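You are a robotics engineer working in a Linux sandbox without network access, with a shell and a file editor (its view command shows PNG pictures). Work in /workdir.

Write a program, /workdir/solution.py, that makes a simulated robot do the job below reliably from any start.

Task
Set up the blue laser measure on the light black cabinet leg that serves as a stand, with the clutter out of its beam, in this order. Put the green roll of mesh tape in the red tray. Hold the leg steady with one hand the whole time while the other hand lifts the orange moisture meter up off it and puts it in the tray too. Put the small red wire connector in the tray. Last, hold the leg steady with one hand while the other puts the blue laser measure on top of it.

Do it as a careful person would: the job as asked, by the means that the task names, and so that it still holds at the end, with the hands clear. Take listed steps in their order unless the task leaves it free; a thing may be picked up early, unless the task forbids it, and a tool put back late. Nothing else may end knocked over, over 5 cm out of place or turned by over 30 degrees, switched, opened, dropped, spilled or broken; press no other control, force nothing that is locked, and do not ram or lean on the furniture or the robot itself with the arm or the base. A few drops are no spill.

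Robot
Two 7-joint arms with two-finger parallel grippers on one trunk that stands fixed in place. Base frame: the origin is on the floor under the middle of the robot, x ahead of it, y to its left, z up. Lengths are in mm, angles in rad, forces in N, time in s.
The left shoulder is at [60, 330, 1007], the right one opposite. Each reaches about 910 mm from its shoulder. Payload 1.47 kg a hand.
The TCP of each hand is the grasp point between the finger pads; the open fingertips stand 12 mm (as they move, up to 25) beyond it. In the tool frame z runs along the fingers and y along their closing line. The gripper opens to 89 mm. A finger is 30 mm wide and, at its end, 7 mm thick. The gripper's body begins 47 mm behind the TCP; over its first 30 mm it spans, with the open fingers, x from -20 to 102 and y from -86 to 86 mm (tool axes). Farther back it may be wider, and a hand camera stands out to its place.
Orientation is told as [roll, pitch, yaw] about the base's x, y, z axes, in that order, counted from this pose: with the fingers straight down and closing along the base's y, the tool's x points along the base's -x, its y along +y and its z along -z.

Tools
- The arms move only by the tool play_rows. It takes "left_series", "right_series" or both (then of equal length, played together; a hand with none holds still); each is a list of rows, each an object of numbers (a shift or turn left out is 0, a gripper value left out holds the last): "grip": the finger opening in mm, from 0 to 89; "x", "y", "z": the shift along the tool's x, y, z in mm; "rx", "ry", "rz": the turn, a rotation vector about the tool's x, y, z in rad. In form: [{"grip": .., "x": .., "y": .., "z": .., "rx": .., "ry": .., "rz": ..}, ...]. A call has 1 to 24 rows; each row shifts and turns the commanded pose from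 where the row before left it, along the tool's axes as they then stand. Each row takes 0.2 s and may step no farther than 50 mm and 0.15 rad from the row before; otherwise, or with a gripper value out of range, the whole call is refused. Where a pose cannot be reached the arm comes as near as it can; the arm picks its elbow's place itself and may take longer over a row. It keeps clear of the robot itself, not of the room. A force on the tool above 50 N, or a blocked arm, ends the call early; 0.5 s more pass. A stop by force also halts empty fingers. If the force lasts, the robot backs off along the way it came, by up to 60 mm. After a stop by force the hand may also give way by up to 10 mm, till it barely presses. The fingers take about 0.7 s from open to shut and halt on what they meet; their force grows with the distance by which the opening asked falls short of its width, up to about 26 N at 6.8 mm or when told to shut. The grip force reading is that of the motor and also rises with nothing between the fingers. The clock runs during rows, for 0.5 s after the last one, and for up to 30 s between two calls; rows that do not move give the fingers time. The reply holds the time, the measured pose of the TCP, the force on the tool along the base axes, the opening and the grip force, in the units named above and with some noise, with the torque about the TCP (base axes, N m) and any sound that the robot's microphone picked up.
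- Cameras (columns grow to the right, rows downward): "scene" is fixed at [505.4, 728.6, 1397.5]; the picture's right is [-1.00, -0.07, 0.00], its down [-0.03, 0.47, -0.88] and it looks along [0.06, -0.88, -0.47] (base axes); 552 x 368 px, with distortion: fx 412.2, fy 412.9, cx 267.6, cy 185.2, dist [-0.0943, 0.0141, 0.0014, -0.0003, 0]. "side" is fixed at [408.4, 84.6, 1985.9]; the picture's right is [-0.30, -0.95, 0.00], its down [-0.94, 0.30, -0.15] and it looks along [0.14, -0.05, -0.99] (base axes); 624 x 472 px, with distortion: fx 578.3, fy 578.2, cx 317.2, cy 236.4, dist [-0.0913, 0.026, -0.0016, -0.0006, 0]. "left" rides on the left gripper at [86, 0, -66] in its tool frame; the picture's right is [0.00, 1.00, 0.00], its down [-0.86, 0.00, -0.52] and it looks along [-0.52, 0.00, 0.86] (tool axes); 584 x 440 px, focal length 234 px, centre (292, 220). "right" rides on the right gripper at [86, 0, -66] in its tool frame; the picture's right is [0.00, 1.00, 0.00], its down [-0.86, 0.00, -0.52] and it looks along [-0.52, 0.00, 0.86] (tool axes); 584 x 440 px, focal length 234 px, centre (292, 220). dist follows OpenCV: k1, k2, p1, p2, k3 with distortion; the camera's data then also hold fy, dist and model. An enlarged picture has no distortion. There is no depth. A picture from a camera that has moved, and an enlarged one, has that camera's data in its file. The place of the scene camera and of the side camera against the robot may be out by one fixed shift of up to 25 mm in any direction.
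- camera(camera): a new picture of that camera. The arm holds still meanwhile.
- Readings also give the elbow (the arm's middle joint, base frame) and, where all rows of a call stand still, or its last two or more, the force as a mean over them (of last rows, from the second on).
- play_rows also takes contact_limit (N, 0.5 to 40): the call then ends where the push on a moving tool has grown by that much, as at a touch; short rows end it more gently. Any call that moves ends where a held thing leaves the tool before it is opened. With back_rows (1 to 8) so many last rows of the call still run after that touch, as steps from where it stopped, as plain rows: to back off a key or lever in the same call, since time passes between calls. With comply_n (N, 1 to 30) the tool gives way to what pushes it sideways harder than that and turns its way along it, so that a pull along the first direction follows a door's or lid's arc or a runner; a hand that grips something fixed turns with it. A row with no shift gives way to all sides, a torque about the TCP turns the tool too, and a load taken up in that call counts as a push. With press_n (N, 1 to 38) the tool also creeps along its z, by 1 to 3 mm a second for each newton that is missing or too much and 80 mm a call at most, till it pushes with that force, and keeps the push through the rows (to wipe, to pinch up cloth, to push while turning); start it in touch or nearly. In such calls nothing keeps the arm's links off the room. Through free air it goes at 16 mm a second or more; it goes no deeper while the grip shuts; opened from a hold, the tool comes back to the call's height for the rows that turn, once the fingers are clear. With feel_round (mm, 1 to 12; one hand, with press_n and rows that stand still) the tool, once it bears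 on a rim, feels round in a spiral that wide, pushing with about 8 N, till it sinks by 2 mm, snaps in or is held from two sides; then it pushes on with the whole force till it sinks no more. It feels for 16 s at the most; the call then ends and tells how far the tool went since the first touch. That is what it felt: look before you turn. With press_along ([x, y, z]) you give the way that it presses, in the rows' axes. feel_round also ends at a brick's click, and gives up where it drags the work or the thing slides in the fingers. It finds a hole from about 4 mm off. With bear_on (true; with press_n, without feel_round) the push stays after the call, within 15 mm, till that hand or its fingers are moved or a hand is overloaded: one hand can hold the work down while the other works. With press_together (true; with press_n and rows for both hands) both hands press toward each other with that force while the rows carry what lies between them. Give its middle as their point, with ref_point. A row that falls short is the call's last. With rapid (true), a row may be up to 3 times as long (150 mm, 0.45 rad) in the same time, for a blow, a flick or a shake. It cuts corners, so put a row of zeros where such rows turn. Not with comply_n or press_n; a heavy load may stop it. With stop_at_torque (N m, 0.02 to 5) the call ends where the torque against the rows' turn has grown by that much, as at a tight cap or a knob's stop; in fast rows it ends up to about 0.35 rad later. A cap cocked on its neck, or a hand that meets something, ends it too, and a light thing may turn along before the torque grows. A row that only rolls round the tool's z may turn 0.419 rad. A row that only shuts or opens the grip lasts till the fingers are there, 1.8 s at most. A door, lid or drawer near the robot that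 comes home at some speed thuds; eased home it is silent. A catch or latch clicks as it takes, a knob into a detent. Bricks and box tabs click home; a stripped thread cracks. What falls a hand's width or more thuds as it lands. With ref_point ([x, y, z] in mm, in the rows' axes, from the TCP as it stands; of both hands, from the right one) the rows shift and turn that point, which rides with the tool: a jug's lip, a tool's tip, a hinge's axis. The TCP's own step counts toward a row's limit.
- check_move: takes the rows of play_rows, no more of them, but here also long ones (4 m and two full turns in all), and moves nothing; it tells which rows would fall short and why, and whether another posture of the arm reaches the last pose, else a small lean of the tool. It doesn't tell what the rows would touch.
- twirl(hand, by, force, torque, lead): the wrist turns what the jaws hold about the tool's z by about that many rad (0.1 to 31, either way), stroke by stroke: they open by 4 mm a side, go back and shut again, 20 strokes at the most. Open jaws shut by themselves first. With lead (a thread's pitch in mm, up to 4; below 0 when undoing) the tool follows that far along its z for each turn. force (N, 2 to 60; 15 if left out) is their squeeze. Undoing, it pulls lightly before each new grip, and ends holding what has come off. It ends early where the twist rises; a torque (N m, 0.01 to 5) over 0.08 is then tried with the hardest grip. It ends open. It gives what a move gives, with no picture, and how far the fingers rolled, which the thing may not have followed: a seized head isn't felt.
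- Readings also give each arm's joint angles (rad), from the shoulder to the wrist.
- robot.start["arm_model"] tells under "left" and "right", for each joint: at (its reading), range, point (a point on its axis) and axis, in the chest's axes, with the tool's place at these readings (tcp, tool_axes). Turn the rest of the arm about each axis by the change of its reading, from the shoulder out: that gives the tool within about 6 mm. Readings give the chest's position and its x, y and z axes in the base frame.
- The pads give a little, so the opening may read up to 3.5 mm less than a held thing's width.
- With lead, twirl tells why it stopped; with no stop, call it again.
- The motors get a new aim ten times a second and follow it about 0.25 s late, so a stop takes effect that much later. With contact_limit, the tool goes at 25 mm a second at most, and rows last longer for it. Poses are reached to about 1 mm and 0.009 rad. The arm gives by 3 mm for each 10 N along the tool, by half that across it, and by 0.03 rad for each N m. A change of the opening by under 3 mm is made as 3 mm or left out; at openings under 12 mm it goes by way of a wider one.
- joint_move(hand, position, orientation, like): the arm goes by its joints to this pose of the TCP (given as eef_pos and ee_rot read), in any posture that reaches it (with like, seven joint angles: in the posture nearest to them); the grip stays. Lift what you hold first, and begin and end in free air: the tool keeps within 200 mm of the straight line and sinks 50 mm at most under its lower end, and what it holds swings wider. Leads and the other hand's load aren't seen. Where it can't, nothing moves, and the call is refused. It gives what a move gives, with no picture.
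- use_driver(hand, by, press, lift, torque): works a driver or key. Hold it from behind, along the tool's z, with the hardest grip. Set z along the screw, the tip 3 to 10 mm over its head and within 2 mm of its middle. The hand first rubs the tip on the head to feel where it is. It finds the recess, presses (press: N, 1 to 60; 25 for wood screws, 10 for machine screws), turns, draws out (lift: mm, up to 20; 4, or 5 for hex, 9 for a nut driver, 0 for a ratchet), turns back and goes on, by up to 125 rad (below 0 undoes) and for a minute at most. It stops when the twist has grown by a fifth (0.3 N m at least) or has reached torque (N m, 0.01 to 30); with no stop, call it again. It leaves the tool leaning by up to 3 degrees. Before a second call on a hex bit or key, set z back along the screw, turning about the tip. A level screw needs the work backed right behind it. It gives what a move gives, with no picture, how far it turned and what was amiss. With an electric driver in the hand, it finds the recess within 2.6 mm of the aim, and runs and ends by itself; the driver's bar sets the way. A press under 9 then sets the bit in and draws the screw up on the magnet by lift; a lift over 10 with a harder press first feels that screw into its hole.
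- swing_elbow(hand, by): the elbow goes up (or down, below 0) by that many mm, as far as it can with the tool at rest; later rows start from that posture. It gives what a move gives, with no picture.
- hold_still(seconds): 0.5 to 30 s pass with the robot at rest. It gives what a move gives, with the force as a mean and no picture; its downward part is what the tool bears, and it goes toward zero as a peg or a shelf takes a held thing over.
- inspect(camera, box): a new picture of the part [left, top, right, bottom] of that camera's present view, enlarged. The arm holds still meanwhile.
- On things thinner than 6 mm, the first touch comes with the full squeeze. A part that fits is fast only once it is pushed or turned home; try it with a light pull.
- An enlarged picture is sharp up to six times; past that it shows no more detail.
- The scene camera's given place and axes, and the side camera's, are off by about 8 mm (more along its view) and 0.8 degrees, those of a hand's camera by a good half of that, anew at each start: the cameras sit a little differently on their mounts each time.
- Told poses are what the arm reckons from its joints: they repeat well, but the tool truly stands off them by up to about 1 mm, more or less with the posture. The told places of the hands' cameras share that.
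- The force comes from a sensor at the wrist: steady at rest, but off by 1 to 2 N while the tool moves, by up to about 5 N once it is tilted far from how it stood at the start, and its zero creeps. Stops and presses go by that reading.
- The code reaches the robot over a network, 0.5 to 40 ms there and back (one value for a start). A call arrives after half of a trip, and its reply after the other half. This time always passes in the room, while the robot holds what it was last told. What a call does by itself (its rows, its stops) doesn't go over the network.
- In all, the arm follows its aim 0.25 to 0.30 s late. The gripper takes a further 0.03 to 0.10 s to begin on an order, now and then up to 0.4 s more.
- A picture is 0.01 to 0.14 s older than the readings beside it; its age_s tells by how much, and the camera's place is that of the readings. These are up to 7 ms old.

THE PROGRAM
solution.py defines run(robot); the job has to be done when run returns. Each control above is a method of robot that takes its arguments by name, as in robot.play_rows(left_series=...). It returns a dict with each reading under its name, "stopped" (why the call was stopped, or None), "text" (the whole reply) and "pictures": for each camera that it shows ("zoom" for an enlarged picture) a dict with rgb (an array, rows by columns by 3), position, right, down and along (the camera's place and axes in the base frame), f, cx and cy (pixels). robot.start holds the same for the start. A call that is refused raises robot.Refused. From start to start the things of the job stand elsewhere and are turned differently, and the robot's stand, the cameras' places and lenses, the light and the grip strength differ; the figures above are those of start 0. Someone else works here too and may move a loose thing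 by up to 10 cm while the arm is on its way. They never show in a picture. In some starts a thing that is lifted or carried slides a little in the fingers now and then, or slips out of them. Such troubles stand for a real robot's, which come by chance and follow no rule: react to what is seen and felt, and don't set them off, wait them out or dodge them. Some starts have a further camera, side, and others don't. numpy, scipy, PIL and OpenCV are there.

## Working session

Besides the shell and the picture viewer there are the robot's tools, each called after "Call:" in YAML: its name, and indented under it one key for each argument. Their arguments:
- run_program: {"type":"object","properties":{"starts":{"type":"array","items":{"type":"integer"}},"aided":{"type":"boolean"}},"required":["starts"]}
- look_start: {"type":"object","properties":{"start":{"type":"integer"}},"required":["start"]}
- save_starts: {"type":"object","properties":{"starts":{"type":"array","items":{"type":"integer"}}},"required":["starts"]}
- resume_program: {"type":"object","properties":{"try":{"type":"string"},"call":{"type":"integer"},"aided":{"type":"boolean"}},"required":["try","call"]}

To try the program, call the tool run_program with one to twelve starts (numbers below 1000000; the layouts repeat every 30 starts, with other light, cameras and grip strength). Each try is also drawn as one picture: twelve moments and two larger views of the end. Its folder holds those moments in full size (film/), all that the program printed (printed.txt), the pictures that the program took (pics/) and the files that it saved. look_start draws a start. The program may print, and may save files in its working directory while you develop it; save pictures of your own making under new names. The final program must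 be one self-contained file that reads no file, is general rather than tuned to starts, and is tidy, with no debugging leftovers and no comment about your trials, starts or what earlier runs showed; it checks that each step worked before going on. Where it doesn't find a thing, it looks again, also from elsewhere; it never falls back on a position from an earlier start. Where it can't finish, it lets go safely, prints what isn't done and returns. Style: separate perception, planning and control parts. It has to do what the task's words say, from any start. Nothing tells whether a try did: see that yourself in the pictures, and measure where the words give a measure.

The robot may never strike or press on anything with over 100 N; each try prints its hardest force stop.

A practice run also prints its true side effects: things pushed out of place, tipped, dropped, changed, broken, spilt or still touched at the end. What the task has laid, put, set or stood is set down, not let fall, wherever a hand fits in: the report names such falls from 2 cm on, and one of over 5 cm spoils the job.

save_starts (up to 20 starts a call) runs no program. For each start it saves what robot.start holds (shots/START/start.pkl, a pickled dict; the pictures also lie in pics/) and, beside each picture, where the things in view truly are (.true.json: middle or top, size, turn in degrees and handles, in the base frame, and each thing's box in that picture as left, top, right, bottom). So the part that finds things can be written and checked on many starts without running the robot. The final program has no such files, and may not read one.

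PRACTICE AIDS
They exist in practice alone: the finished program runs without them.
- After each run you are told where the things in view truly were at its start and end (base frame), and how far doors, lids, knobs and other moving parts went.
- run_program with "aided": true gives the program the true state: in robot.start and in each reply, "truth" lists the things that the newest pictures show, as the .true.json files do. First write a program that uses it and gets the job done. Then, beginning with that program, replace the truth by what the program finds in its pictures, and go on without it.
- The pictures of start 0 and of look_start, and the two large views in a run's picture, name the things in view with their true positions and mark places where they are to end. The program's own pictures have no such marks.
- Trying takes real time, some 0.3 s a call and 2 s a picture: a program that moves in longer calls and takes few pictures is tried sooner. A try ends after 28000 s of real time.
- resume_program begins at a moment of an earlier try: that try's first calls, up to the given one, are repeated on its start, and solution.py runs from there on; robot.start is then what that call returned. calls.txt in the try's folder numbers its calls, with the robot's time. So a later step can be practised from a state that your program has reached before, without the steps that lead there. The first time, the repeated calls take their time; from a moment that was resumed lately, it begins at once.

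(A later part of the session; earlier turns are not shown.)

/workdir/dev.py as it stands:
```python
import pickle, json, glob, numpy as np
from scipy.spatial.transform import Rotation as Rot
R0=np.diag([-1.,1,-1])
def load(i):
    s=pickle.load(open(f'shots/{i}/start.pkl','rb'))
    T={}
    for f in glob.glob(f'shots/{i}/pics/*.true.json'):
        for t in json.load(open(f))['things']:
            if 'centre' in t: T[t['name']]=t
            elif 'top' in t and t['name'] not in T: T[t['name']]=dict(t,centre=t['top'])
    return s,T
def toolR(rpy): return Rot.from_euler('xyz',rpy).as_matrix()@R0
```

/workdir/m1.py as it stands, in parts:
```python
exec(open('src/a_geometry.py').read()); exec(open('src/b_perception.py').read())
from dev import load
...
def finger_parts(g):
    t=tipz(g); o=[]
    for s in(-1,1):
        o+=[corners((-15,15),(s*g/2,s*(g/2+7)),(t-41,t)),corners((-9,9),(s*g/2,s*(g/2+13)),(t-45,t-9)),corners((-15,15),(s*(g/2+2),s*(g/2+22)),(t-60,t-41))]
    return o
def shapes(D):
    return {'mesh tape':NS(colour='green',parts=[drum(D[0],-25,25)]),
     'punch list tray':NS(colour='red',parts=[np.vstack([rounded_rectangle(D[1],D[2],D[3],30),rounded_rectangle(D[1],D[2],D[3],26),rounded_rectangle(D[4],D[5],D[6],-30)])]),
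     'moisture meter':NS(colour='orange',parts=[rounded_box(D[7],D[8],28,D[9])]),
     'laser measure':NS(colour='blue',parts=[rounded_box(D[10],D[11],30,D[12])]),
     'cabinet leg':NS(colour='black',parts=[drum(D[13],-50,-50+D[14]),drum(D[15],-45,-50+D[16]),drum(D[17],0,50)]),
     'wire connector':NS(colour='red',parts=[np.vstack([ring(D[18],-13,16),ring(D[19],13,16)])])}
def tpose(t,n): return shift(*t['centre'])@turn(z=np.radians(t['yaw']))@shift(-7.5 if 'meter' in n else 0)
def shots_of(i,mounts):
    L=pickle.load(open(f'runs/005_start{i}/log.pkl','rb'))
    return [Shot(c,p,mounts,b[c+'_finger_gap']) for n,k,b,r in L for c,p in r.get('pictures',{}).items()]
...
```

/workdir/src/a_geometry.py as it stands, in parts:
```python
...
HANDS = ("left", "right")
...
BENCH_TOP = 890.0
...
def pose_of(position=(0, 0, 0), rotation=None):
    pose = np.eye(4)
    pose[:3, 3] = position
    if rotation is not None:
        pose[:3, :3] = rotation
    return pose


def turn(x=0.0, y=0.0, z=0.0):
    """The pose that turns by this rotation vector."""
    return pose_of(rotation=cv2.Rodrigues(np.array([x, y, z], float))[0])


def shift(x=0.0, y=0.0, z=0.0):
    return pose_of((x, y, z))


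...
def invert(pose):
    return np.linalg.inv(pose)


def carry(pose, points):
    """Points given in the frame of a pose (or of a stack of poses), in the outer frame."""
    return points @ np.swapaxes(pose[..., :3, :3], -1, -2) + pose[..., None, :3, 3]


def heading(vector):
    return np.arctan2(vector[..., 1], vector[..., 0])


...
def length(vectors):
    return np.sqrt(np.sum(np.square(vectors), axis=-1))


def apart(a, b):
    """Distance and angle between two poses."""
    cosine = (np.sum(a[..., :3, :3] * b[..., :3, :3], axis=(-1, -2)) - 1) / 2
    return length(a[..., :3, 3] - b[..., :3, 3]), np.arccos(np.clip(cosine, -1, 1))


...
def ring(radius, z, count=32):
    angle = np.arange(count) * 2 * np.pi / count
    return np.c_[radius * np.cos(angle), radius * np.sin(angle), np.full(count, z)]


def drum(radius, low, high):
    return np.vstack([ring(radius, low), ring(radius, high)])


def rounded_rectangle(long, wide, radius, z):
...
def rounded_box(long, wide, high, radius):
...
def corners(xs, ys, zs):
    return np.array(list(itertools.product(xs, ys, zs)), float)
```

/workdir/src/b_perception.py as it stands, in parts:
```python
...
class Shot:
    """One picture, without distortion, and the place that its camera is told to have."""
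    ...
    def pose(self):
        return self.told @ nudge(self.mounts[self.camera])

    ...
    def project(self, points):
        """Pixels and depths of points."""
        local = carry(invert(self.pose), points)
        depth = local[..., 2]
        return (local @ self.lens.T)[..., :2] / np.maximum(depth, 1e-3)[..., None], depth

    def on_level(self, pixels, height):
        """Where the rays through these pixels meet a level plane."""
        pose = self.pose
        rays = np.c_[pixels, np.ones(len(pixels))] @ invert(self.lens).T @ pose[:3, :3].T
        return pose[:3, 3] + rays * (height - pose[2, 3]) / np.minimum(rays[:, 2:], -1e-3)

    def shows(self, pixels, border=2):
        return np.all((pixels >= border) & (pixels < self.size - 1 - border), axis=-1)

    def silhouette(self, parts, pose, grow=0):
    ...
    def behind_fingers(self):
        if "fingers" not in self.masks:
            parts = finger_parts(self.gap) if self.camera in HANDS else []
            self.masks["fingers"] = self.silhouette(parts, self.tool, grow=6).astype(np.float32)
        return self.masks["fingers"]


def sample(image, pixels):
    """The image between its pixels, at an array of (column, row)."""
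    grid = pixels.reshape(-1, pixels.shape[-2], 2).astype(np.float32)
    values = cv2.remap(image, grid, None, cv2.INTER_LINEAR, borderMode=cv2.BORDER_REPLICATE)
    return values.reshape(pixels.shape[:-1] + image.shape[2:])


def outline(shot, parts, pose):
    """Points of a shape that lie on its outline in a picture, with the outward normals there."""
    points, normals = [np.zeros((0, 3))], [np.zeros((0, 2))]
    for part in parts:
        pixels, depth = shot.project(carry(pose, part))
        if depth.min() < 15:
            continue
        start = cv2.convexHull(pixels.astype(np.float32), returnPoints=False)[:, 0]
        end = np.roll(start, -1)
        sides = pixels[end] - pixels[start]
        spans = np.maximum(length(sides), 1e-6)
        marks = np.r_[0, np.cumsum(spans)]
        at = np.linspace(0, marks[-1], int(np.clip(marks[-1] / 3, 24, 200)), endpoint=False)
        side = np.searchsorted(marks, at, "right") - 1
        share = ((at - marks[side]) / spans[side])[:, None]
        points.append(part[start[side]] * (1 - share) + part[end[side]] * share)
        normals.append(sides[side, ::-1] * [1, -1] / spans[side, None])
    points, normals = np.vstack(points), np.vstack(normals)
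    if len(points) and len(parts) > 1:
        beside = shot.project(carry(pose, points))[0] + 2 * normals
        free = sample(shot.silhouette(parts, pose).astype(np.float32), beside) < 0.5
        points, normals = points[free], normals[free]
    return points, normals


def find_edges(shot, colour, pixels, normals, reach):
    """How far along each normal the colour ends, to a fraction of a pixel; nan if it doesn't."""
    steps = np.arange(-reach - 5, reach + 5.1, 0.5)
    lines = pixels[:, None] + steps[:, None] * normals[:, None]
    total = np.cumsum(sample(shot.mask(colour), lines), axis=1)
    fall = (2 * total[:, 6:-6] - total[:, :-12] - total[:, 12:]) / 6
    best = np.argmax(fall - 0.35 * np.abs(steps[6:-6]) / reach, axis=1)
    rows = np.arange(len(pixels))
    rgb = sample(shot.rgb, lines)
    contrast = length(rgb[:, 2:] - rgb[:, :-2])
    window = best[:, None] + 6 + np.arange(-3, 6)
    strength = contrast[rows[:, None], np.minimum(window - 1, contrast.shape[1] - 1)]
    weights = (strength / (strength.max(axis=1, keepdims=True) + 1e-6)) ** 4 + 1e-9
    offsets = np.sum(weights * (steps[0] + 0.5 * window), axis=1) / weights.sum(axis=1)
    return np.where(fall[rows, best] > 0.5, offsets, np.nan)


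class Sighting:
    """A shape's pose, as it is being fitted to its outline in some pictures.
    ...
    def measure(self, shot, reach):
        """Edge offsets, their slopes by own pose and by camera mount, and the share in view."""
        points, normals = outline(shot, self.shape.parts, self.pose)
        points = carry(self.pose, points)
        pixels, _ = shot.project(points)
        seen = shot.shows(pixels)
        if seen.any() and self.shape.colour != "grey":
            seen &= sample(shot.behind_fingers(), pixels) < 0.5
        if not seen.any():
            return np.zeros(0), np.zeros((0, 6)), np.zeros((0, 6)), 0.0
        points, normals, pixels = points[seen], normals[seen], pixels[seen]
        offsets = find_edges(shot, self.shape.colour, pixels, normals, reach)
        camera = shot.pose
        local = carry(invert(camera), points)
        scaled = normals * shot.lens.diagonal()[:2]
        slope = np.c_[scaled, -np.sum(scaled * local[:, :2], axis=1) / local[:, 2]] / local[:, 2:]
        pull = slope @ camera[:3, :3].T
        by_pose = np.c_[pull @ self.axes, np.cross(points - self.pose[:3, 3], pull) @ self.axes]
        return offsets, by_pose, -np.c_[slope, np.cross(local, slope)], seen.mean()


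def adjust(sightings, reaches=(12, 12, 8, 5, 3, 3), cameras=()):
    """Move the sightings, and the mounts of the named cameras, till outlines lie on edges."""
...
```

View /workdir/v/a.png

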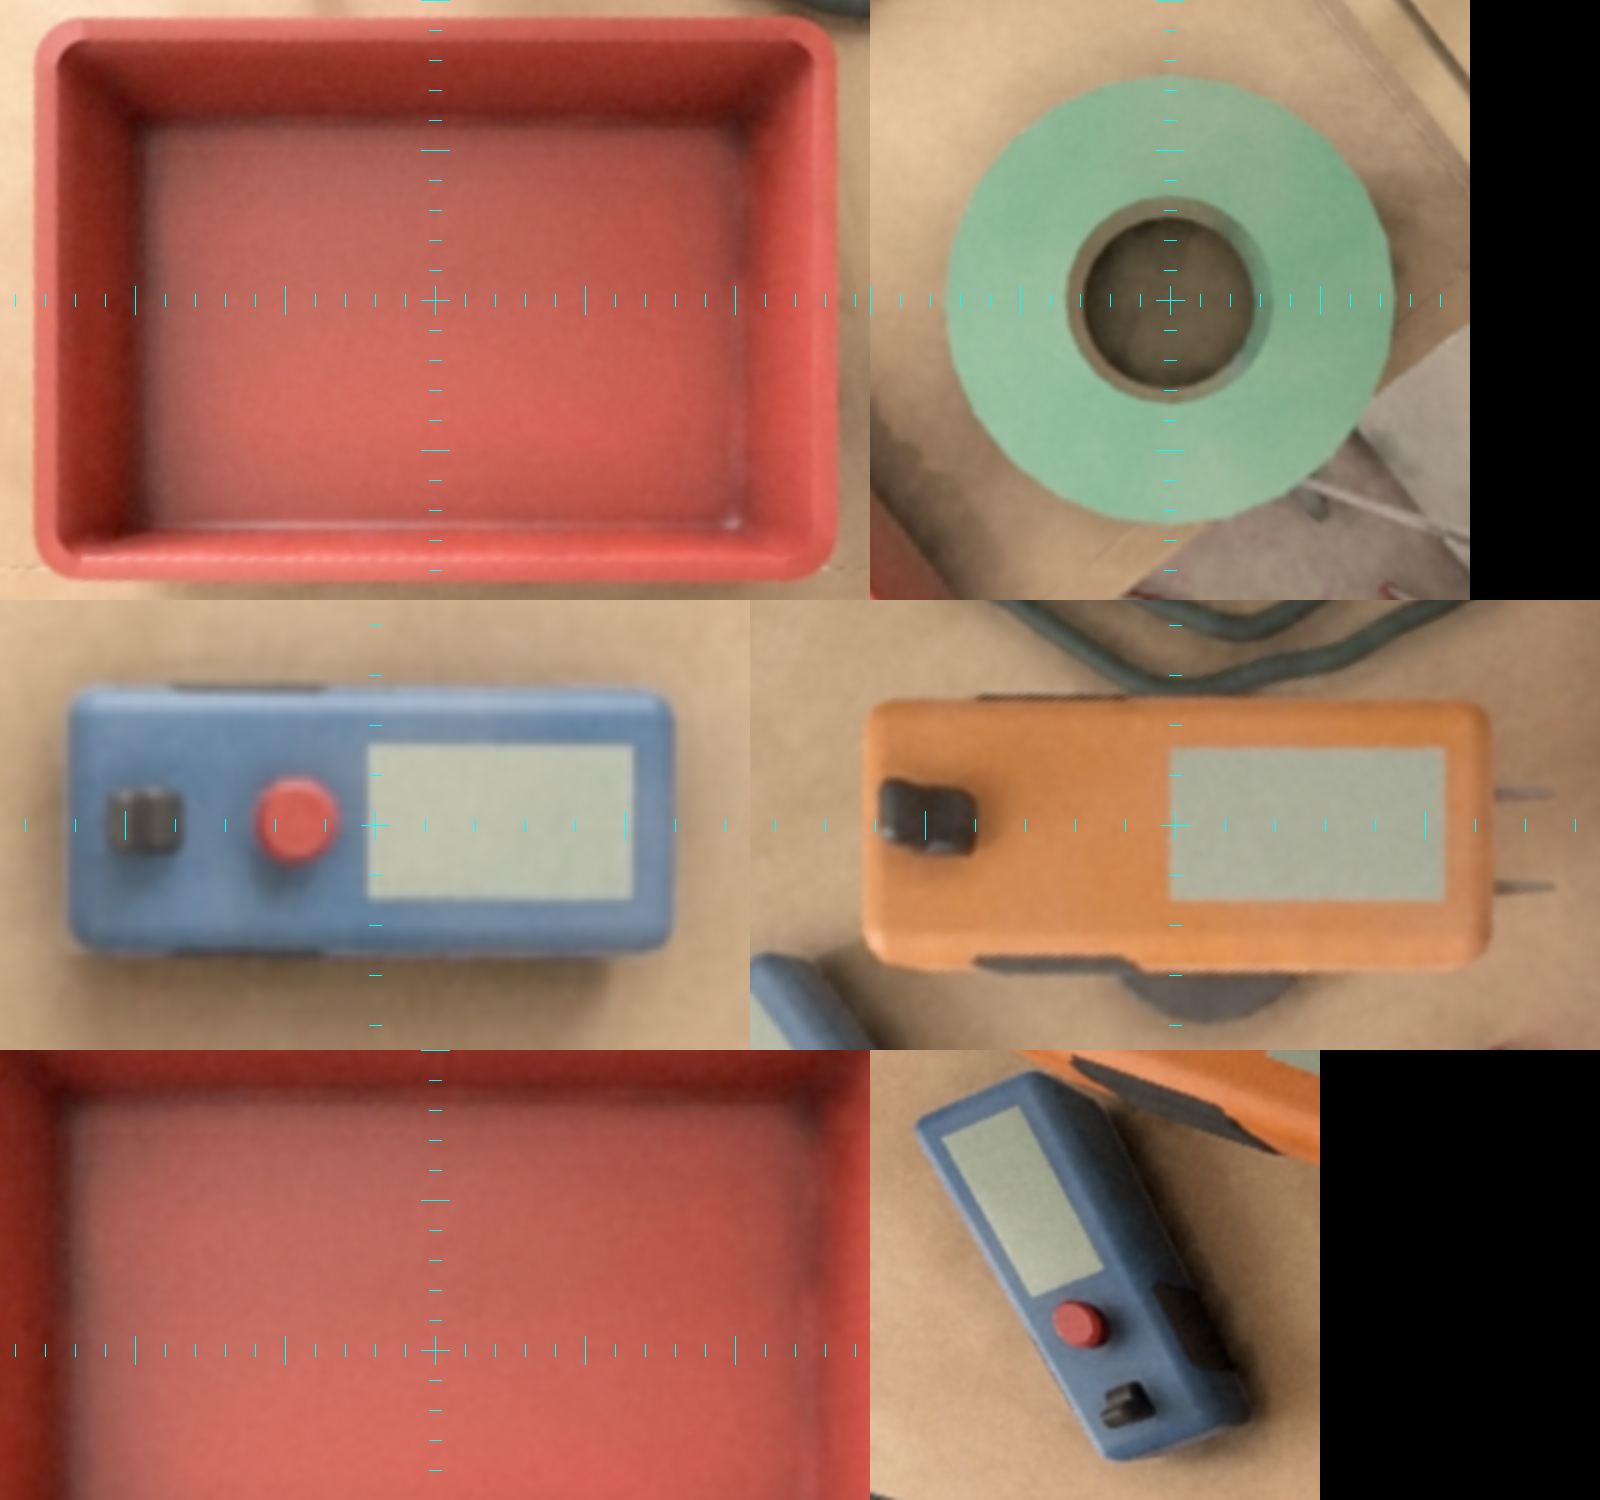

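```bash
cd /workdir; python - <<'EOF'
s=open('src/b_perception.py').read()
old=s[s.index('def outline('):s.index('def find_edges(')]
new='''def trace(shot, part, pose):
    """Points of a convex part on its outline in a picture, with the outward normals there."""
    pixels, depth = shot.project(carry(pose, part))
    if depth.min() < 15:
        return np.zeros((0, 3)), np.zeros((0, 2))
    start = cv2.convexHull(pixels.astype(np.float32), returnPoints=False)[:, 0]
    end = np.roll(start, -1)
    sides = pixels[end] - pixels[start]
    spans = np.maximum(length(sides), 1e-6)
    marks = np.r_[0, np.cumsum(spans)]
    at = np.linspace(0, marks[-1], int(np.clip(marks[-1] / 3, 24, 200)), endpoint=False)
    side = np.searchsorted(marks, at, "right") - 1
    share = ((at - marks[side]) / spans[side])[:, None]
    return (part[start[side]] * (1 - share) + part[end[side]] * share,
            sides[side, ::-1] * [1, -1] / spans[side, None])


def outline(shot, shape, pose):
    """Where a shape's colour ends in a picture: points of the shape, normals out of the colour."""
    points, normals = map(np.vstack, zip(*[trace(shot, part, pose) for part in shape.parts]))
    if len(points) and len(shape.parts + shape.covers) > 1:
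        beside = shot.project(carry(pose, points))[0] + 2 * normals
        body = shot.silhouette(shape.parts + shape.covers, pose).astype(np.float32)
        free = sample(body, beside) < 0.5
        points, normals = points[free], normals[free]
    if shape.display is not None:
        camera = carry(invert(pose), shot.pose[None, :3, 3])[0] - shape.display.mean(axis=0)
        if camera[2] > 0.3 * length(camera):
            inner, inward = trace(shot, shape.display, pose)
            points, normals = np.vstack([points, inner]), np.vstack([normals, -inward])
    return points, normals


'''
s=s.replace(old,new).replace('outline(shot, self.shape.parts, self.pose)','outline(shot, self.shape, self.pose)')
open('src/b_perception.py','w').write(s)
EOF
cat > m3.py <<'EOF'
from m1 import *
D,cal=pickle.load(open('cal1.pkl','rb'))
def fing(g,F):
    t=F[0] if g>80 else F[1]; o=[];c=[]
    for s in(-1,1):
        o+=[corners((-F[2],F[2]),(s*(g/2+2),s*(g/2+F[3])),(t-41,t)),corners((-F[4],F[4]),(s*(g/2+F[5]),s*(g/2+3)),(t-40,t-F[6]))]
        c+=[corners((-11,11),(s*(g/2+3),s*(g/2+15)),(t-45,t-8)),corners((-18,18),(s*(g/2-1),s*(g/2+22)),(t-60,t-36))]
    return NS(colour='grey',parts=o,covers=c,display=None)
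if __name__=='__main__':
    sh=[s for i,m,P in cal for s in shots_of(i,m)]
    print({round(s.gap) for s in sh})
    F=np.array([11,24,15,7,14,0,.5])
    for it in range(8):
        H=np.eye(len(F));g=np.zeros(len(F));E=[]
        for s in sh:
            S=fing(s.gap,F);P,N=outline(s,S,s.tool);px=s.project(carry(s.tool,P))[0];off=find_edges(s,'grey',px,N,6);ok=np.isfinite(off);off,px,N=off[ok],px[ok],N[ok]
            if not len(off): continue
            sup=lambda S:np.array([(s.project(carry(s.tool,p))[0]@N.T).max(0) for p in S.parts]); s0=sup(S);k=np.argmin(abs(s0-(px*N).sum(1)),0)
            J=np.stack([(sup(fing(s.gap,F+.2*e))-s0)[k,np.arange(len(k))]/.2 for e in np.eye(len(F))],1);w=1/(1+(off/2)**2)**2;H+=J.T@(J*w[:,None]);g+=J.T@(w*off);E.append(off)
        F=F+np.linalg.solve(H,g);print(F,np.median(abs(np.concatenate(E))))
    # calibration from the fingers alone, and from fingers and two or three views
    for i,m,P in cal:
        for h in HANDS:
            for use in ('f','f2','2'):
                m2={k:np.zeros(6) for k in HANDS}; ss=[s for s in shots_of(i,m2) if s.camera==h]; ss=[ss[k] for k in ((3,7) if h=='left' else (3,5))]
                fs=[Sighting(fing(s.gap,F),s.tool,[s],[1e-4]*6) for s in ss]
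                if 'f' in use: adjust(fs,(24,16,12,8,5,3,3),(h,))
                if '2' in use:
                    ob=[]
                    for n,S in shapes(D).items():
                        if 'leg' in n or 'wire' in n: continue
                        S.covers=[];S.display=None; ob.append(Sighting(S,shift(2,-2)@P[n],ss,[20,20,1e-3,1e-5,1e-5,.1 if 'tape' not in n else 1e-5]))
                    adjust((fs if 'f' in use else [])+ob,(12,12,8,5,3,3,3),(h,))
                d=m2[h]-m[h]; e=lambda z:d[:3]+np.cross(d[3:],[0,0,z]); print(use,e(120),e(280),end=' | ')
            print()
EOF
time python m3.py
```

```text
{40, 89}
[10.52 21.52 14.98  7.09 14.09 -0.1   0.2 ] 1.3984013439249972
[10.23 21.09 15.02  7.13 14.19 -0.12  0.01] 1.1973884809857729
[10.07 20.92 15.05  7.16 14.25 -0.12 -0.1 ] 1.1408465345033387
[ 9.96 20.84 15.06  7.18 14.33 -0.1  -0.21] 1.1235709163142449
[ 9.86 20.73 15.1   7.17 14.38 -0.09 -0.28] 1.1146569031152156
[ 9.81 20.65 15.12  7.17 14.41 -0.09 -0.32] 1.1087521000843
[ 9.8  20.64 15.12  7.19 14.42 -0.09 -0.3 ] 1.1044458731879894
[ 9.8  20.63 15.1   7.21 14.42 -0.1  -0.28] 1.1071789851287817
f [-0.2   0.91 -0.68] [-0.19  1.39 -0.68] | f2 [-0.26  0.92 -0.54] [-0.29  1.58 -0.54] | 2 [ 1.82  2.91 -0.65] [ 1.91  3.53 -0.65] | 
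f [ 1.98  3.86 -0.01] [ 1.93  3.82 -0.01] | f2 [ 0.68  2.36 -0.06] [ 0.16  2.86 -0.06] | 2 [ 1.99  0.99 -0.02] [ 1.58  1.22 -0.02] | 
f [-0.56 -0.12  0.69] [-0.62 -0.08  0.69] | f2 [-0.6  -0.17  0.29] [-0.18 -0.6   0.29] | 2 [-1.39 -1.64 -0.2 ] [-1.37 -1.69 -0.2 ] | 
f [-0.7  -0.62 -0.31] [-1.05 -0.34 -0.31] | f2 [-0.36 -0.43  0.13] [-0.34 -1.07  0.13] | 2 [-1.19 -4.76 -0.73] [-1.47 -4.78 -0.73] | 
f [-0.81  0.3  -0.31] [ 0.5   0.22 -0.31] | f2 [-0.31  0.14 -0.02] [-0.12 -0.08 -0.02] | 2 [-2.86 -2.55 -0.16] [-2.51 -2.88 -0.16] | 
f [ 0.91 -4.97  2.  ] [ 0.55 -3.83  2.  ] | f2 [-0.36 -2.99  0.25] [-0.31 -3.55  0.25] | 2 [ 1.84 -3.2  -0.19] [ 2.09 -3.25 -0.19] | 
f [ 1.78 -0.36 -4.87] [ 3.05 -0.43 -4.87] | f2 [-0.31  0.25 -0.12] [-0.27  0.3  -0.12] | 2 [0.87 0.8  0.04] [0.92 0.79 0.04] | 
f [1.56 0.41 3.24] [0.96 0.33 3.24] | f2 [ 0.06 -0.27 -0.11] [-0.2  -0.87 -0.11] | 2 [-0.96  2.53 -0.24] [-1.33  2.53 -0.24] | 
f [-1.49  2.41  5.3 ] [-2.29  2.62  5.3 ] | f2 [ 0.32  0.46 -0.  ] [-0.02  0.61 -0.  ] | 2 [-1.52  1.35  0.23] [-1.64  1.14  0.23] | 
f [-0.43 -0.28  0.41] [ 0.05 -0.22  0.41] | f2 [-0.48 -0.27  0.11] [-0.3  -0.62  0.11] | 2 [0.17 0.21 0.18] [ 0.29 -0.16  0.18] | 
real	0m8.609s
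user	0m6.670s
sys	0m1.064s
```

```bash
cd /workdir; cat > m4.py <<'EOF'
from m3 import *
def adv(g): return np.sqrt(55**2-(g/2-9)**2)-42
def fing(g,F):
    t=F[0]+adv(g)+(F[1] if g<80 else 0); o=[];c=[]
    for s in(-1,1):
        o+=[corners((-F[2],F[2]),(s*(g/2+2),s*(g/2+F[3])),(t-41,t)),corners((-F[4],F[4]),(s*(g/2+F[5]),s*(g/2+3)),(t-40,t-F[6]))]
        c+=[corners((-11,11),(s*(g/2+3),s*(g/2+15)),(t-45,t-8)),corners((-18,18),(s*(g/2-1),s*(g/2+22)),(t-60,t-36))]
    return NS(colour='grey',parts=o,covers=c,display=None)
SH=shapes(np.array([75,268,188,15,260,180,10,130,55,6.5,125,55,7,37.5,10,18.5,59,14.3,8,4.3]))
for n,S in SH.items(): S.covers=[];S.display=None
SH['laser measure'].display=corners((-1,52),(-15.4,15.4),(15.3,)); SH['moisture meter'].display=corners((-1,54),(-15.4,15.4),(14.3,))
del SH['cabinet leg']
data=[]
for i,m,P in cal:
    sh=shots_of(i,m); data.append((i,m,sh,[Sighting(S,P[n],sh,[5,5,.01,1e-5,1e-5,.05 if n in('punch list tray','moisture meter','laser measure') else 1e-5]) for n,S in SH.items()]))
F=np.array([10,0,15,7,14.4,0,0])
for it in range(10):
    H=np.eye(len(F));g=np.zeros(len(F));E=[]
    for i,m,sh,ob in data:
        fs=[Sighting(fing(s.gap,F),s.tool,[s],[1e-4]*6) for s in sh]; adjust(ob+fs,(8,5,3) if it==0 else (3,3),HANDS)
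        for s in sh:
            S=fing(s.gap,F);P,N=outline(s,S,s.tool);px=s.project(carry(s.tool,P))[0];off=find_edges(s,'grey',px,N,6);ok=np.isfinite(off);off,px,N=off[ok],px[ok],N[ok]
            if not len(off): continue
            sup=lambda S:np.array([(s.project(carry(s.tool,p))[0]@N.T).max(0) for p in S.parts]); s0=sup(S);k=np.argmin(abs(s0-(px*N).sum(1)),0)
            J=np.stack([(sup(fing(s.gap,F+.2*e))-s0)[k,np.arange(len(k))]/.2 for e in np.eye(len(F))],1);w=1/(1+(off/1)**2)**2;H+=J.T@(J*w[:,None]);g+=J.T@(w*off);E.append(off)
    F=F+np.linalg.solve(H,g);print(F,np.median(abs(np.concatenate(E))))
for i,m,sh,ob in data:
    s,T=load(i)
    print(i,*[m[h]*[1,1,1,57.3,57.3,57.3] for h in HANDS]); print('   ',*[f"{(o.pose-tpose(T[n],n))[:2,3]} {o.support:.2f}" for n,o in zip(SH,ob)])
pickle.dump((D,[(i,m,{**P,**{n:o.pose for n,o in zip(SH,ob)}}) for (i,m,sh,ob),(_,_,P) in zip(data,cal)]),open('cal2.pkl','wb'))
EOF
time python m4.py
```

```text
[ 9.84 -0.26 15.08  7.05 14.44 -0.05 -0.17] 0.6578988870440587
[ 9.75 -0.34 15.09  7.11 14.46 -0.07 -0.25] 0.559125518983932
[ 9.67 -0.38 15.1   7.14 14.48 -0.09 -0.33] 0.5080609250140591
[ 9.62 -0.4  15.11  7.17 14.5  -0.1  -0.38] 0.46147320125226293
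[ 9.58 -0.4  15.11  7.18 14.5  -0.1  -0.43] 0.4341459567862018
[ 9.52 -0.38 15.13  7.17 14.51 -0.11 -0.49] 0.4196904935672533
[ 9.49 -0.4  15.14  7.17 14.5  -0.11 -0.51] 0.4033915678882868
[ 9.46 -0.4  15.15  7.16 14.5  -0.12 -0.52] 0.40853634983275655
[ 9.45 -0.41 15.15  7.16 14.5  -0.11 -0.52] 0.4121497029070784
[ 9.45 -0.41 15.15  7.16 14.5  -0.11 -0.51] 0.40703175401150216
0 [-2.5  -2.58  6.65  0.36  0.09 -0.33] [-1.95 -4.87  3.18  0.22  0.16 -0.26]
    [0.21 0.1 ] 0.91 [ 0.03 -0.16] 0.88 [ 0.63 -0.29] 0.80 [ 0.56 -0.91] 0.54 [ 0.27 -0.5 ] 0.89
2 [ 5.2   2.03 -3.   -0.09  0.33 -0.28] [ 1.37  4.34  4.58  0.03  0.07 -0.29]
    [-0.03  0.25] 0.89 [-0.09  0.05] 0.83 [-0.42 -0.19] 0.75 [-0.36  0.55] 0.63 [-0.27 -0.19] 0.83
3 [ 1.43  0.53  2.27  0.03 -0.41  0.71] [-1.71  8.12 -1.93  0.16  0.12 -0.04]
    [0.64 0.  ] 0.92 [ 0.04 -0.2 ] 0.76 [0.23 0.4 ] 0.66 [ 0.71 -0.  ] 0.70 [0.38 0.74] 0.81
9 [-4.35  2.91  9.78 -0.02 -0.4  -0.11] [-1.73 -4.79  0.41  0.17  0.14 -0.6 ]
    [0.12 0.2 ] 0.90 [-0.61  0.23] 0.86 [ 0.12 -0.22] 0.60 [0.32 0.04] 0.75 [ 0.42 -0.2 ] 0.66
12 [  2.7   -2.82 -10.39   0.06   0.34   0.04] [ 2.85 -0.06 -1.49 -0.06 -0.08  0.09]
    [-0.66 -0.21] 0.87 [-0.9   0.77] 0.80 [-0.49  0.92] 0.86 [0.41 0.25] 0.72 [-0.08  0.01] 0.79
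real	0m14.380s
user	0m25.115s
sys	0m0.884s
```

```bash
cd /workdir; cat >> src/a_geometry.py <<'EOF'


def edges(xs, ys, zs, spacing=12.0):
    """Points along the edges of a box."""
    spans = (xs, ys, zs)
    points = []
    for axis, (low, high) in enumerate(spans):
        marks = np.linspace(low, high, int(np.ceil(abs(high - low) / spacing)) + 1)
        points.append(corners(*spans[:axis], marks, *spans[axis + 1:]))
    return np.unique(np.vstack(points), axis=0)


def balls(points, radius=0.0):
    """Rows of x, y, z and radius."""
    points = np.asarray(points, float)
    return np.c_[points, np.broadcast_to(radius, len(points))]


def from_slabs(*beyond):
    """Signed distance from a solid, given how far points lie beyond each of its slabs."""
    outside = np.sqrt(sum(np.square(np.maximum(part, 0)) for part in beyond))
    return outside + np.minimum(np.maximum.reduce(beyond), 0)


def from_span(values, span):
    return np.abs(values - (span[0] + span[1]) / 2) - (span[1] - span[0]) / 2


def from_box(points, *spans):
    return from_slabs(*[from_span(points[..., axis], span) for axis, span in enumerate(spans)])


def from_tube(points, radii, zs):
    radius = np.hypot(points[..., 0], points[..., 1])
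    return from_slabs(from_span(radius, radii), from_span(points[..., 2], zs))


def from_drum(points, radius, zs):
    return from_tube(points, (-radius, radius), zs)


class Shape:
    """What a camera sees: convex parts of one colour, parts that hide them, a display on top."""

    def __init__(self, colour, parts, covers=(), display=None):
        self.colour, self.parts, self.covers, self.display = colour, parts, list(covers), display


class Thing(Shape):
    """A thing of the job. Its frame lies in its middle, z up, x along its length."""

    def __init__(self, name, size, distance, skin, **looks):
        super().__init__(**looks)
        self.name, self.size, self.distance, self.skin = name, np.array(size), distance, skin
        self.round = size[0] == size[1]
        self.radius = length(skin).max()

    def standing(self, x, y, level, yaw=0.0, attitude=np.eye(4)):
        """Its pose at rest on a level."""
        height = -carry(attitude, np.vstack(self.parts))[:, 2].min()
        return shift(x, y, level + height) @ turn(z=yaw) @ attitude


def device(name, colour, size, display, fittings):
    """A hand-held device: a rounded box with a display, and boxes for switches and pins."""
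    boxes = [tuple((-side / 2, side / 2) for side in size)] + fittings
    return Thing(name, size, lambda p: np.minimum.reduce([from_box(p, *box) for box in boxes]),
                 np.vstack([edges(*box) for box in boxes]), colour=colour,
                 parts=[rounded_box(*size, 6.5)],
                 display=corners(display, (-15.4, 15.4), (size[2] / 2 + 0.3,)))


TRAY_INSIDE = ((-126, 126), (-86, 86), (-26, 300))
TRAY_FLOOR = BENCH_TOP + 4
TAPE_RADII = (34.0, 75.0)
LEG_DRUMS = ((37.5, (-50, -40)), (18.5, (-45, 9)), (14.5, (0, 50)))
LEG_TOP = BENCH_TOP + 100

TRAY = Thing("red tray", (268, 188, 60),
             lambda p: np.maximum(from_box(p, (-134, 134), (-94, 94), (-30, 30)),
                                  -from_box(p, *TRAY_INSIDE)),
             edges((-130, 130), (-90, 90), (-30, 30), 30), colour="red",
             parts=[np.vstack([rounded_rectangle(268, 188, 15, 30),
                               rounded_rectangle(268, 188, 15, 26),
                               rounded_rectangle(258, 178, 10, -30)])])
TAPE = Thing("mesh tape", (150, 150, 50), lambda p: from_tube(p, TAPE_RADII, (-25, 25)),
             drum(75, -25, 25), colour="green", parts=[drum(75, -25, 25)])
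METER = device("moisture meter", "orange", (130, 55, 28), (-1, 54),
               [((-60, -38), (-8, 8), (14, 29)), ((65, 80), (-11, 11), (-2, 2))])
LASER = device("laser measure", "blue", (125, 55, 30), (-1, 52),
               [((-55, -38), (-8, 8), (15, 30)), ((-25, -7), (-9, 9), (15, 24))])
CONNECTOR = Thing("wire connector", (17, 17, 26), lambda p: from_drum(p, 9.0, (-13, 13)),
                  np.vstack([ring(8.5, -13, 8), ring(5, 13, 8)]), colour="red",
                  parts=[np.vstack([ring(8, -13, 16), ring(4.3, 13, 16)])])
LEG = Thing("cabinet leg", (75, 75, 100),
            lambda p: np.minimum.reduce([from_drum(p, *part) for part in LEG_DRUMS]),
            np.vstack([ring(radius, z, 12) for radius, zs in LEG_DRUMS for z in zs]),
            colour="black", parts=[drum(radius, *zs) for radius, zs in LEG_DRUMS])

OPEN = 89.0
HAND_CAMERA = pose_of((86.3, 0, -66), [[0, -0.856, -0.517], [1, 0, 0], [0, -0.517, 0.856]])


def fingertip(gap):
    """How far the fingertips stand beyond the TCP; they swing forward as the jaws close."""
    return np.sqrt(55.0 ** 2 - (gap / 2 - 9) ** 2) - 30


def fingers(gap):
    """The two fingers as a camera sees them, in the tool frame."""
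    tip, parts, covers = fingertip(gap) - 2.5, [], []
    for side in (-1, 1):
        def across(near, far):
            return side * (gap / 2 + near), side * (gap / 2 + far)
        parts += [corners((-15.1, 15.1), across(2, 7.1), (tip - 41, tip)),
                  corners((-14.5, 14.5), across(-0.1, 3), (tip - 40, tip + 0.5))]
        covers += [corners((-11, 11), across(3, 15), (tip - 45, tip - 8)),
                   corners((-18, 18), across(-1, 22), (tip - 75, tip - 36))]
    return Shape("grey", parts, covers)


def finger_balls(gap):
    """Balls that make up the fingers and their links, in the tool frame."""
    tip, inner = fingertip(gap), gap / 2
    knuckle = np.array([0, inner + 9, tip - 48])
    bend = np.array([0, np.interp(gap, (0, 38, 60, 89), (45, 63, 71, 81)),
                     np.interp(gap, (0, 38, 60, 89), (-45, -53, -61, -74))])
    side = np.vstack([
        balls(edges((-15, 15), (inner, inner + 7), (tip - 41, tip), 11)),
        balls(corners((-9, 9), (inner + 13,), tip - np.arange(9, 46, 9))),
        balls(corners((-15, 0, 15), (inner + 17,), (tip - 47,))),
        balls(knuckle + corners((-7, 7), (0,), (0,)), 9),
        balls(np.linspace(knuckle, bend, 5)[1:], 8),
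        balls(np.linspace(bend, (0, 45, -90), 3)[1:], 10)])
    return np.vstack([side, side * [1, -1, 1, 1]])


PALM_BALLS = np.vstack([
    balls(corners((-21, 4, 30), np.linspace(-50, 50, 7), (-48,))),
    balls(corners((4,), (-28, 0, 28), (-73,)), 26),
    balls(corners((0,), (-17, 17), (-110,)), 36),
    balls(corners((-57, -33), (-17, 0, 17), (-122, -83))),
    balls([(x, y, z) for x, z in ((76, -79), (98, -67), (110, -89), (88, -101))
           for y in (-16, 0, 16)]),
    balls([(93, 0, -84), (68, 0, -104), (45, 0, -119)], 14),
    balls(corners((0,), (0,), (-150, -185, -220, -253)), 44)])
EOF
python - <<'EOF'
s=open('/workdir/src/b_perception.py').read()
s=s.replace('''            parts = finger_parts(self.gap) if self.camera in HANDS else []
''','''            shape = fingers(self.gap or 0.0)
            parts = shape.parts + shape.covers if self.camera in HANDS else []
''')
s+='''

LOOSE = 1e3
FIXED = 1e-4


def resting(thing, pose, shots):
    """A sighting of a thing that lies flat: it may slide, and turn about the upright."""
    spins = not (thing.round and abs(pose[2, 2]) > 0.9)
    return Sighting(thing, pose, shots, (LOOSE, LOOSE, FIXED, FIXED, FIXED, 1 if spins else FIXED))


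def patches(shot, thing, height, hidden):
    """Convex patches of a thing's colour that are about as large as it would be at a height."""
    mask = (shot.mask(thing.colour) > 0) & (shot.behind_fingers() == 0) & (hidden == 0)
    count, labels, stats, middles = cv2.connectedComponentsWithStats(mask.astype(np.uint8))
    for label in sorted(range(1, count), key=lambda k: -stats[k, cv2.CC_STAT_AREA])[:40]:
        area = stats[label, cv2.CC_STAT_AREA]
        place = shot.on_level(middles[label][None], height)[0]
        if area < 6 or not (100 < place[0] < 1150 and abs(place[1]) < 900):
            continue
        whole = shot.silhouette(thing.parts, shift(*place)).sum()
        if 0.15 * whole < area < 2.2 * whole:
            hull = cv2.convexHull(cv2.findNonZero((labels == label).astype(np.uint8)))
            yield place, cv2.fillConvexPoly(np.zeros(mask.shape, np.float32), hull, 1.0)


def guesses(shot, thing, level, attitude, hidden):
    """For each patch of its colour, the pose in which a thing lies best within the patch."""
    height = thing.standing(0, 0, level, 0, attitude)[2, 3]
    offsets = corners(*[np.linspace(-0.4, 0.4, 7) * thing.radius] * 2, (0,))
    spins = not (thing.round and abs(attitude[2, 2]) > 0.9)
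    turns = [turn(z=yaw) @ attitude for yaw in np.arange(0, np.pi if spins else 0.1, np.pi / 12)]
    for place, patch in patches(shot, thing, height, hidden):
        poses = np.array([shift(*(place + offset)) @ spin for offset in offsets for spin in turns])
        pixels, _ = shot.project(carry(poses, thing.skin * 0.92))
        unseen = ~shot.shows(pixels) | (sample(shot.behind_fingers(), pixels) > 0.5)
        inside = np.where(unseen, 0.7, sample(cv2.blur(patch, (5, 5)), pixels)).mean(axis=1)
        best = poses[np.argmax(inside)]
        yield best
        if thing.display is not None or attitude[2, 0] ** 2 > 0.5:
            yield pose_of(best[:3, 3], (turn(z=np.pi) @ best)[:3, :3])


def merit(sighting):
    return sighting.support * min(1.0, sighting.in_view / 0.7)


def find(thing, shots, rests, known=(), expected=None, allowed=lambda pose: True):
    """The best sighting of a thing in these pictures, or None.

    rests lists the (level, attitude) pairs to try; known holds (thing, pose) pairs whose
    pixels are not the thing; an expected pose is taken at once if the pictures bear it out.
    """
    found = []
    if expected is not None:
        found.append(resting(thing, expected, shots))
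        adjust(found, (8, 5, 3, 3))
        if merit(found[0]) > 0.7:
            return found[0]
    for shot in shots:
        hidden = np.zeros(shot.size[::-1], np.uint8)
        for neighbour, pose in known:
            hidden |= shot.silhouette(neighbour.parts, pose, grow=2)
        for level, attitude in rests:
            for pose in guesses(shot, thing, level, attitude, hidden):
                if allowed(pose):
                    sighting = resting(thing, pose, [shot])
                    adjust([sighting], (5, 3, 3) if thing is CONNECTOR else (16, 12, 8, 5, 3))
                    sighting.shots = shots
                    adjust([sighting], (5, 3, 3))
                    found.append(sighting)
    best = max(found, key=merit, default=None)
    return best if best is not None and merit(best) > 0.42 else None


def find_bench(shots, known):
    """The pose of the bench's free front corner: x out past its end, y toward the wall."""
    middle = np.mean([pose[:3, 3] for _, pose in known], axis=0)
    cell, half = 5.0, 120
    grid = np.stack(np.meshgrid(*[np.arange(-half, half + 1) * cell] * 2, [0.0]), -1)[:, :, 0]
    cells = grid + [middle[0], middle[1], BENCH_TOP]
    votes, views = np.zeros(grid.shape[:2]), np.zeros(grid.shape[:2])
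    near = np.min([length(cells[..., :2] - pose[:2, 3]) for _, pose in known], axis=0) < 130
    for shot in shots:
        pixels, depth = shot.project(cells)
        hidden = shot.behind_fingers() + sum(shot.silhouette(t.parts, p, grow=3) for t, p in known)
        seen = shot.shows(pixels) & (depth > 50) & (sample(hidden, pixels) < 0.5)
        rgb = sample(shot.rgb, pixels) + 0.02
        tint = np.log(rgb[..., (0, 2)] / rgb[..., 1:2])
        wood = seen & near & (sample(shot.mask("wood"), pixels) > 0.5)
        if wood.sum() > 100:
            off = (tint - np.median(tint[wood], axis=0)) / (0.09, 0.13)
            lit = rgb[..., 0] / np.median(rgb[wood, 0])
            like = (length(off) < 1) & (lit > 0.45) | (rgb[..., 0] > 0.97)
            weight = seen * (shot.lens[0, 0] / np.maximum(depth, 200)) ** 2
            votes += weight * np.where(like, 1.0, -1.0)
            views += weight
    field = (votes / np.maximum(views, 1e-6) * (length(grid) < half * cell)).astype(np.float32)
    best = (-np.inf, None)
    for yaw in np.radians(np.arange(-175, -45, 1.0)):
        frame = shift(middle[0], middle[1], BENCH_TOP) @ turn(z=yaw)
        turned = sample(field, carry(turn(z=yaw), grid)[..., :2] / cell + half)
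        turned *= (grid[..., 0] > -400) & (grid[..., 1] < 350)
        inside = np.cumsum(np.cumsum(turned[::-1], axis=0)[::-1], axis=1)
        row, column = np.unravel_index(np.argmax(inside), inside.shape)
        if inside[row, column] > best[0]:
            best = inside[row, column], frame @ shift(*grid[row, column] + (cell / 2, -18, 0))
    return best[1]
'''
open('/workdir/src/b_perception.py','w').write(s)
EOF
cat > t1.py <<'EOF'
exec(open('src/a_geometry.py').read()); exec(open('src/b_perception.py').read())
from dev import load
import time,pickle
np.set_printoptions(precision=0,suppress=True,linewidth=200)
NAMES={TRAY:'punch list tray',TAPE:'mesh tape',METER:'moisture meter',LASER:'laser measure',CONNECTOR:'wire connector',LEG:'cabinet leg'}
def tpose(T,k): t=T[NAMES[k]]; return shift(*t['centre'])@turn(z=np.radians(t['yaw']))@shift(-7.5 if k is METER else 0)
if __name__=='__main__':
  out={}
  for i in range(40):
    s,T=load(i); t0=time.time(); m={c:np.zeros(6) for c in s['pictures']}
    shots=[Shot(c,p,m,s.get(c+'_finger_gap')) for c,p in s['pictures'].items()]
    line=f'{i:2d}'; known=[]
    for k in (TRAY,TAPE,METER,LASER):
        f=[(find(k,[sh],[(LEG_TOP if k is METER else BENCH_TOP,np.eye(4))]),sh) for sh in shots]
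        line+=' |'+' '.join(sh.camera[:2]+'%.0f/%.0f/%d'%(*apart(r.pose,tpose(T,k))*np.array([1,0 if k.round else 57.3])%[1e9,180 if k is TRAY else 999],merit(r)*10) for r,sh in f if r)
        known.append((k,max([r for r,sh in f if r],key=lambda r:merit(r)+.3*(r.shots[0].camera in HANDS)).pose))
    B=find_bench(shots,known); out[i]=B
    L=tpose(T,LEG); r=invert(L)@B
    print(line,' B',r[:2,3],'%.0f'%np.degrees(heading(r[:,0])),'%.1fs'%(time.time()-t0))
  pickle.dump(out,open('bench.pkl','wb'))
EOF
python t1.py
```

```text
 0 |sc27/179/9 le8/179/6 si15/180/8 |sc36/0/7 le22/0/7 |le14/0/7 si14/1/9 |sc14/0/7 le12/1/6 si18/1/7  B [ 397. -212.] 1 0.6s
 1 |sc82/177/8 ri2/179/9 le10/180/9 si8/180/7 |sc99/0/5 ri4/0/9 le11/0/10 |sc77/148/6 le9/0/8 si7/0/9 |sc64/179/6  B [ 343. -148.] -3 0.5s
 2 |sc33/178/7 le8/180/8 si8/180/8 |sc34/0/10 ri1/0/5 le11/0/8 |sc29/0/7 le11/1/6 si8/0/9 |sc19/0/8 le13/0/5 si10/0/6  B [ 356. -152.] -0 0.5s
 3 |sc55/2/5 ri14/0/5 le2/0/9 si8/0/8 |sc84/0/6 ri9/0/6 le5/0/9 |sc71/13/5 le3/0/7 si3/0/9 |le8/2/6 si6/0/8  B [207.  29.] 38 0.6s
 4 |sc71/178/6 le16/0/7 si6/180/8 |sc63/0/6 |sc56/0/7 ri11/0/7 le20/0/6 si4/1/9 |sc33/0/7 si5/1/8  B [ 215. -218.] -2 0.6s
 5 |sc41/180/6 le5/180/8 si13/179/7 |sc51/0/6 le8/0/9 |sc38/1/7 le10/1/6 si14/0/9 |sc28/1/8 le13/2/5 si13/1/8  B [ 361. -210.] -2 0.5s
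 6 |sc10/179/8 ri2/180/5 le13/180/8 si23/0/7 |sc22/0/10 ri5/0/8 le14/0/9 |sc6/1/8 le9/1/8 si19/1/9 |sc4/0/8 si23/0/9  B [ 393. -126.] 2 0.6s
 7 |sc75/172/6 ri26/180/6 le26/180/5 si33/180/9 |sc65/0/6 ri3/0/8 le6/0/8 |sc59/2/6 le10/1/6 si18/0/9 |sc20/0/5 si18/0/8  B [ 269. -210.] -0 0.6s
 8 |sc32/180/7 ri2/180/6 le11/0/8 si11/179/7 |sc32/0/8 ri6/0/9 le14/0/7 |sc27/0/7 le7/0/7 si9/0/9 |sc14/0/6 si14/0/9  B [ 388. -133.] -0 0.6s
 9 |sc89/0/4 le6/180/9 si12/179/7 |sc109/0/6 ri15/0/5 le1/0/6 |le6/1/6 si9/0/9 |sc58/1/5 si8/1/8  B [156. -73.] 12 0.5s
10 |sc62/177/4 ri12/180/6 le7/180/6 si4/180/8 |sc149/0/4 ri12/0/9 |sc98/154/4 le18/2/6 si6/0/10 |si8/0/8  B [ 124. -138.] -7 0.6s
11 |sc41/179/5 le5/179/7 si10/180/8 |sc51/0/7 ri9/0/4 le6/0/7 si10/0/9 |sc40/3/6 le11/0/5 si7/0/9 |sc24/0/6 le9/4/5 si5/0/8  B [ 382. -205.] 1 0.6s
12 |sc73/174/5 ri1/179/7 le8/179/6 si23/180/7 |sc45/0/5 ri1/0/8 le4/0/8 |sc61/3/4 le3/0/7 si15/0/10 |sc38/1/5 le8/1/7 si13/1/9  B [ 423. -168.] 5 0.6s
13 |sc33/179/8 le11/178/5 si24/180/7 |sc28/0/10 le24/0/5 |sc29/1/8 le9/1/7 si19/1/9 |sc23/1/7 le7/1/4 si17/1/9  B [ 261. -141.] -1 0.6s
14 |sc28/1/9 le27/1/5 si32/1/7 |sc13/0/10 le8/0/6 |sc6/0/7 le5/0/7 si14/1/9 |sc7/1/7 si11/1/7  B [ 375. -151.] -0 0.6s
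15 |sc63/174/5 le7/180/5 si20/179/9 |sc58/0/6 le17/0/7 |sc48/1/7 le9/0/8 si17/0/9 |sc30/0/8 si16/1/8  B [ 240. -142.] -0 0.6s
16 |sc19/179/7 ri3/179/9 si17/178/5 |sc18/0/6 ri5/0/8 le13/0/4 si22/0/4 |sc13/1/5 le9/2/7 si19/1/9 |sc1/0/6 le12/3/5 si28/1/6  B [ 367. -192.] -0 0.7s
17 |sc11/179/8 le4/180/9 si5/180/7 |sc8/0/9 le8/0/8 |sc10/0/8 le6/1/7 si1/1/9 |sc7/0/8 si5/0/7  B [ 346. -144.] -2 0.5s
18 |sc34/1/6 le6/0/9 si7/0/7 |sc31/0/10 ri12/0/8 le10/0/10 |sc36/1/6 le6/0/9 si12/1/7 |sc27/0/5 le10/0/6 si18/0/7  B [-502. -196.] -81 0.6s
19 |sc14/180/8 ri8/179/9 le3/180/9 si12/179/6 |sc11/0/7 ri13/0/9 le2/0/6 |le1/1/8 si9/1/10 |sc10/1/7 si8/1/7  B [ 342. -152.] -1 0.6s
20 |sc53/2/6 ri21/1/6 le5/1/5 si5/0/9 |sc47/0/6 ri10/0/6 le11/0/8 |sc39/1/7 le5/1/4 si8/0/9 |sc15/0/9 le4/2/5 si16/1/8  B [ 281. -140.] -1 0.5s
21 |sc72/180/5 ri3/180/6 le6/180/7 si12/180/7 |sc137/0/5 ri5/0/6 le15/0/7 si11/0/7 |le8/0/8 si15/1/9 |sc60/0/6 le9/2/6 si17/0/8  B [ 374. -126.] -1 0.6s
22 |sc6/5/6 ri5/0/9 le2/0/9 si18/1/8 |sc21/0/10 ri4/0/9 le9/0/8 |sc4/1/6 le4/0/7 si15/0/9 |sc2/1/6 si12/1/7  B [ 383. -215.] -0 0.6s
23 |sc55/180/6 le4/180/6 si16/180/6 |sc100/0/9 ri10/0/4 le16/0/6 |sc66/6/5 le6/8/5 si8/0/9 |sc50/1/9 si5/0/7  B [ 187. -114.] 18 0.7s
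24 |ri16/0/5 le3/1/6 si11/1/7 |sc101/0/7 le10/0/9 |sc109/174/5 le10/0/6 si4/0/10 |le10/2/5 si4/1/6  B [ 272. -239.] -1 0.6s
25 |ri29/0/4 le26/1/7 si27/1/10 |sc60/0/6 |sc55/1/5 le7/2/6 si8/1/9 |sc31/1/6 si11/0/7  B [-376. -344.] -62 0.6s
26 |sc48/1/8 ri13/0/4 le7/1/6 si16/0/5 |sc73/0/5 ri12/0/7 le10/0/7 |sc53/1/5 le6/0/7 si12/0/9 |si9/1/9  B [ 390. -205.] 1 0.6s
27 |sc25/0/10 le12/0/8 si13/1/7 |sc24/0/9 le16/0/8 |sc28/1/6 le14/1/7 si11/0/9 |sc19/1/6 si12/0/8  B [ 373. -217.] -0 0.5s
28 |sc20/1/6 le6/0/10 si13/0/5 |sc17/0/9 ri33/0/5 |sc20/1/7 le6/0/8 si8/0/10 |sc5/1/9 si7/1/8  B [-516. -152.] -85 0.6s
29 |sc7/1/7 ri5/0/7 le5/0/5 si17/1/9 |sc7/0/10 ri3/0/9 le13/0/6 |sc6/1/7 le10/4/5 si13/1/9 |sc3/1/7 si11/1/8  B [ 358. -151.] -0 0.5s
30 |sc31/179/6 ri5/180/7 le8/180/9 si15/180/9 |sc64/0/4 ri7/0/9 le11/0/7 |sc32/160/4 le8/0/7 si13/0/9 |sc33/2/5 le8/0/6 si12/0/8  B [ 375. -204.] -0 0.6s
31 |sc54/180/4 le6/180/6 si1/180/8 |sc70/0/6 ri4/0/5 le7/0/9 |sc54/1/7 le9/1/7 si5/1/9 |sc31/1/9 le51/176/4 si13/1/5  B [ 351. -129.] -0 0.6s
32 |ri2/180/7 le2/180/9 si5/180/8 |sc54/0/6 ri4/0/8 le4/0/8 |sc48/0/6 le3/1/7 si3/1/9 |sc39/1/6 le4/1/5 si3/1/9  B [ 273. -157.] -0 0.5s
33 |sc14/0/9 ri5/0/7 le5/1/9 si13/0/7 |sc22/0/8 ri2/0/10 le5/0/9 |le2/3/5 si11/1/10 |sc23/0/6 si16/1/8  B [ 183. -156.] -3 0.5s
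34 |sc42/180/7 ri7/180/9 le5/180/9 si17/180/8 |sc51/0/5 le4/0/6 si20/0/8 |sc36/2/6 ri8/0/6 le7/1/4 si20/0/9 |le9/0/6 si26/1/8  B [ 372. -203.] -0 0.6s
35 |sc33/180/5 le17/179/5 si12/180/9 |sc48/0/8 le29/0/6 |sc38/0/6 le11/3/6 si13/1/9 |sc29/2/5 le5/3/5 si14/1/7  B [ 354. -195.] -0 0.5s
36 |sc25/179/8 ri4/180/4 le7/180/5 si13/179/6 |sc27/0/9 ri2/0/9 le18/0/6 |sc29/0/6 le10/0/7 si7/0/9 |sc19/2/9 le9/1/5 si2/1/9  B [ 396. -137.] 1 0.6s
37 |sc66/170/5 ri12/180/5 le5/180/9 si7/180/8 |sc70/0/8 ri2/0/8 le6/0/8 |sc55/0/6 le6/0/7 si4/1/9 |sc28/0/6 si10/1/7  B [ 381. -202.] -0 0.5s
38 |sc65/179/5 ri1/179/9 si11/179/9 |sc55/0/8 ri1/0/8 le7/0/8 si11/0/4 |sc50/0/5 si9/1/9 |sc37/1/6 si10/1/9  B [ 387. -123.] 1 0.7s
39 |sc28/179/9 le4/180/9 si12/179/9 |sc44/0/6 ri5/0/6 le7/0/8 |sc41/154/4 le6/1/7 si16/1/9 |sc22/1/5 le10/2/7 si21/2/7  B [150. -89.] 15 0.6s
```

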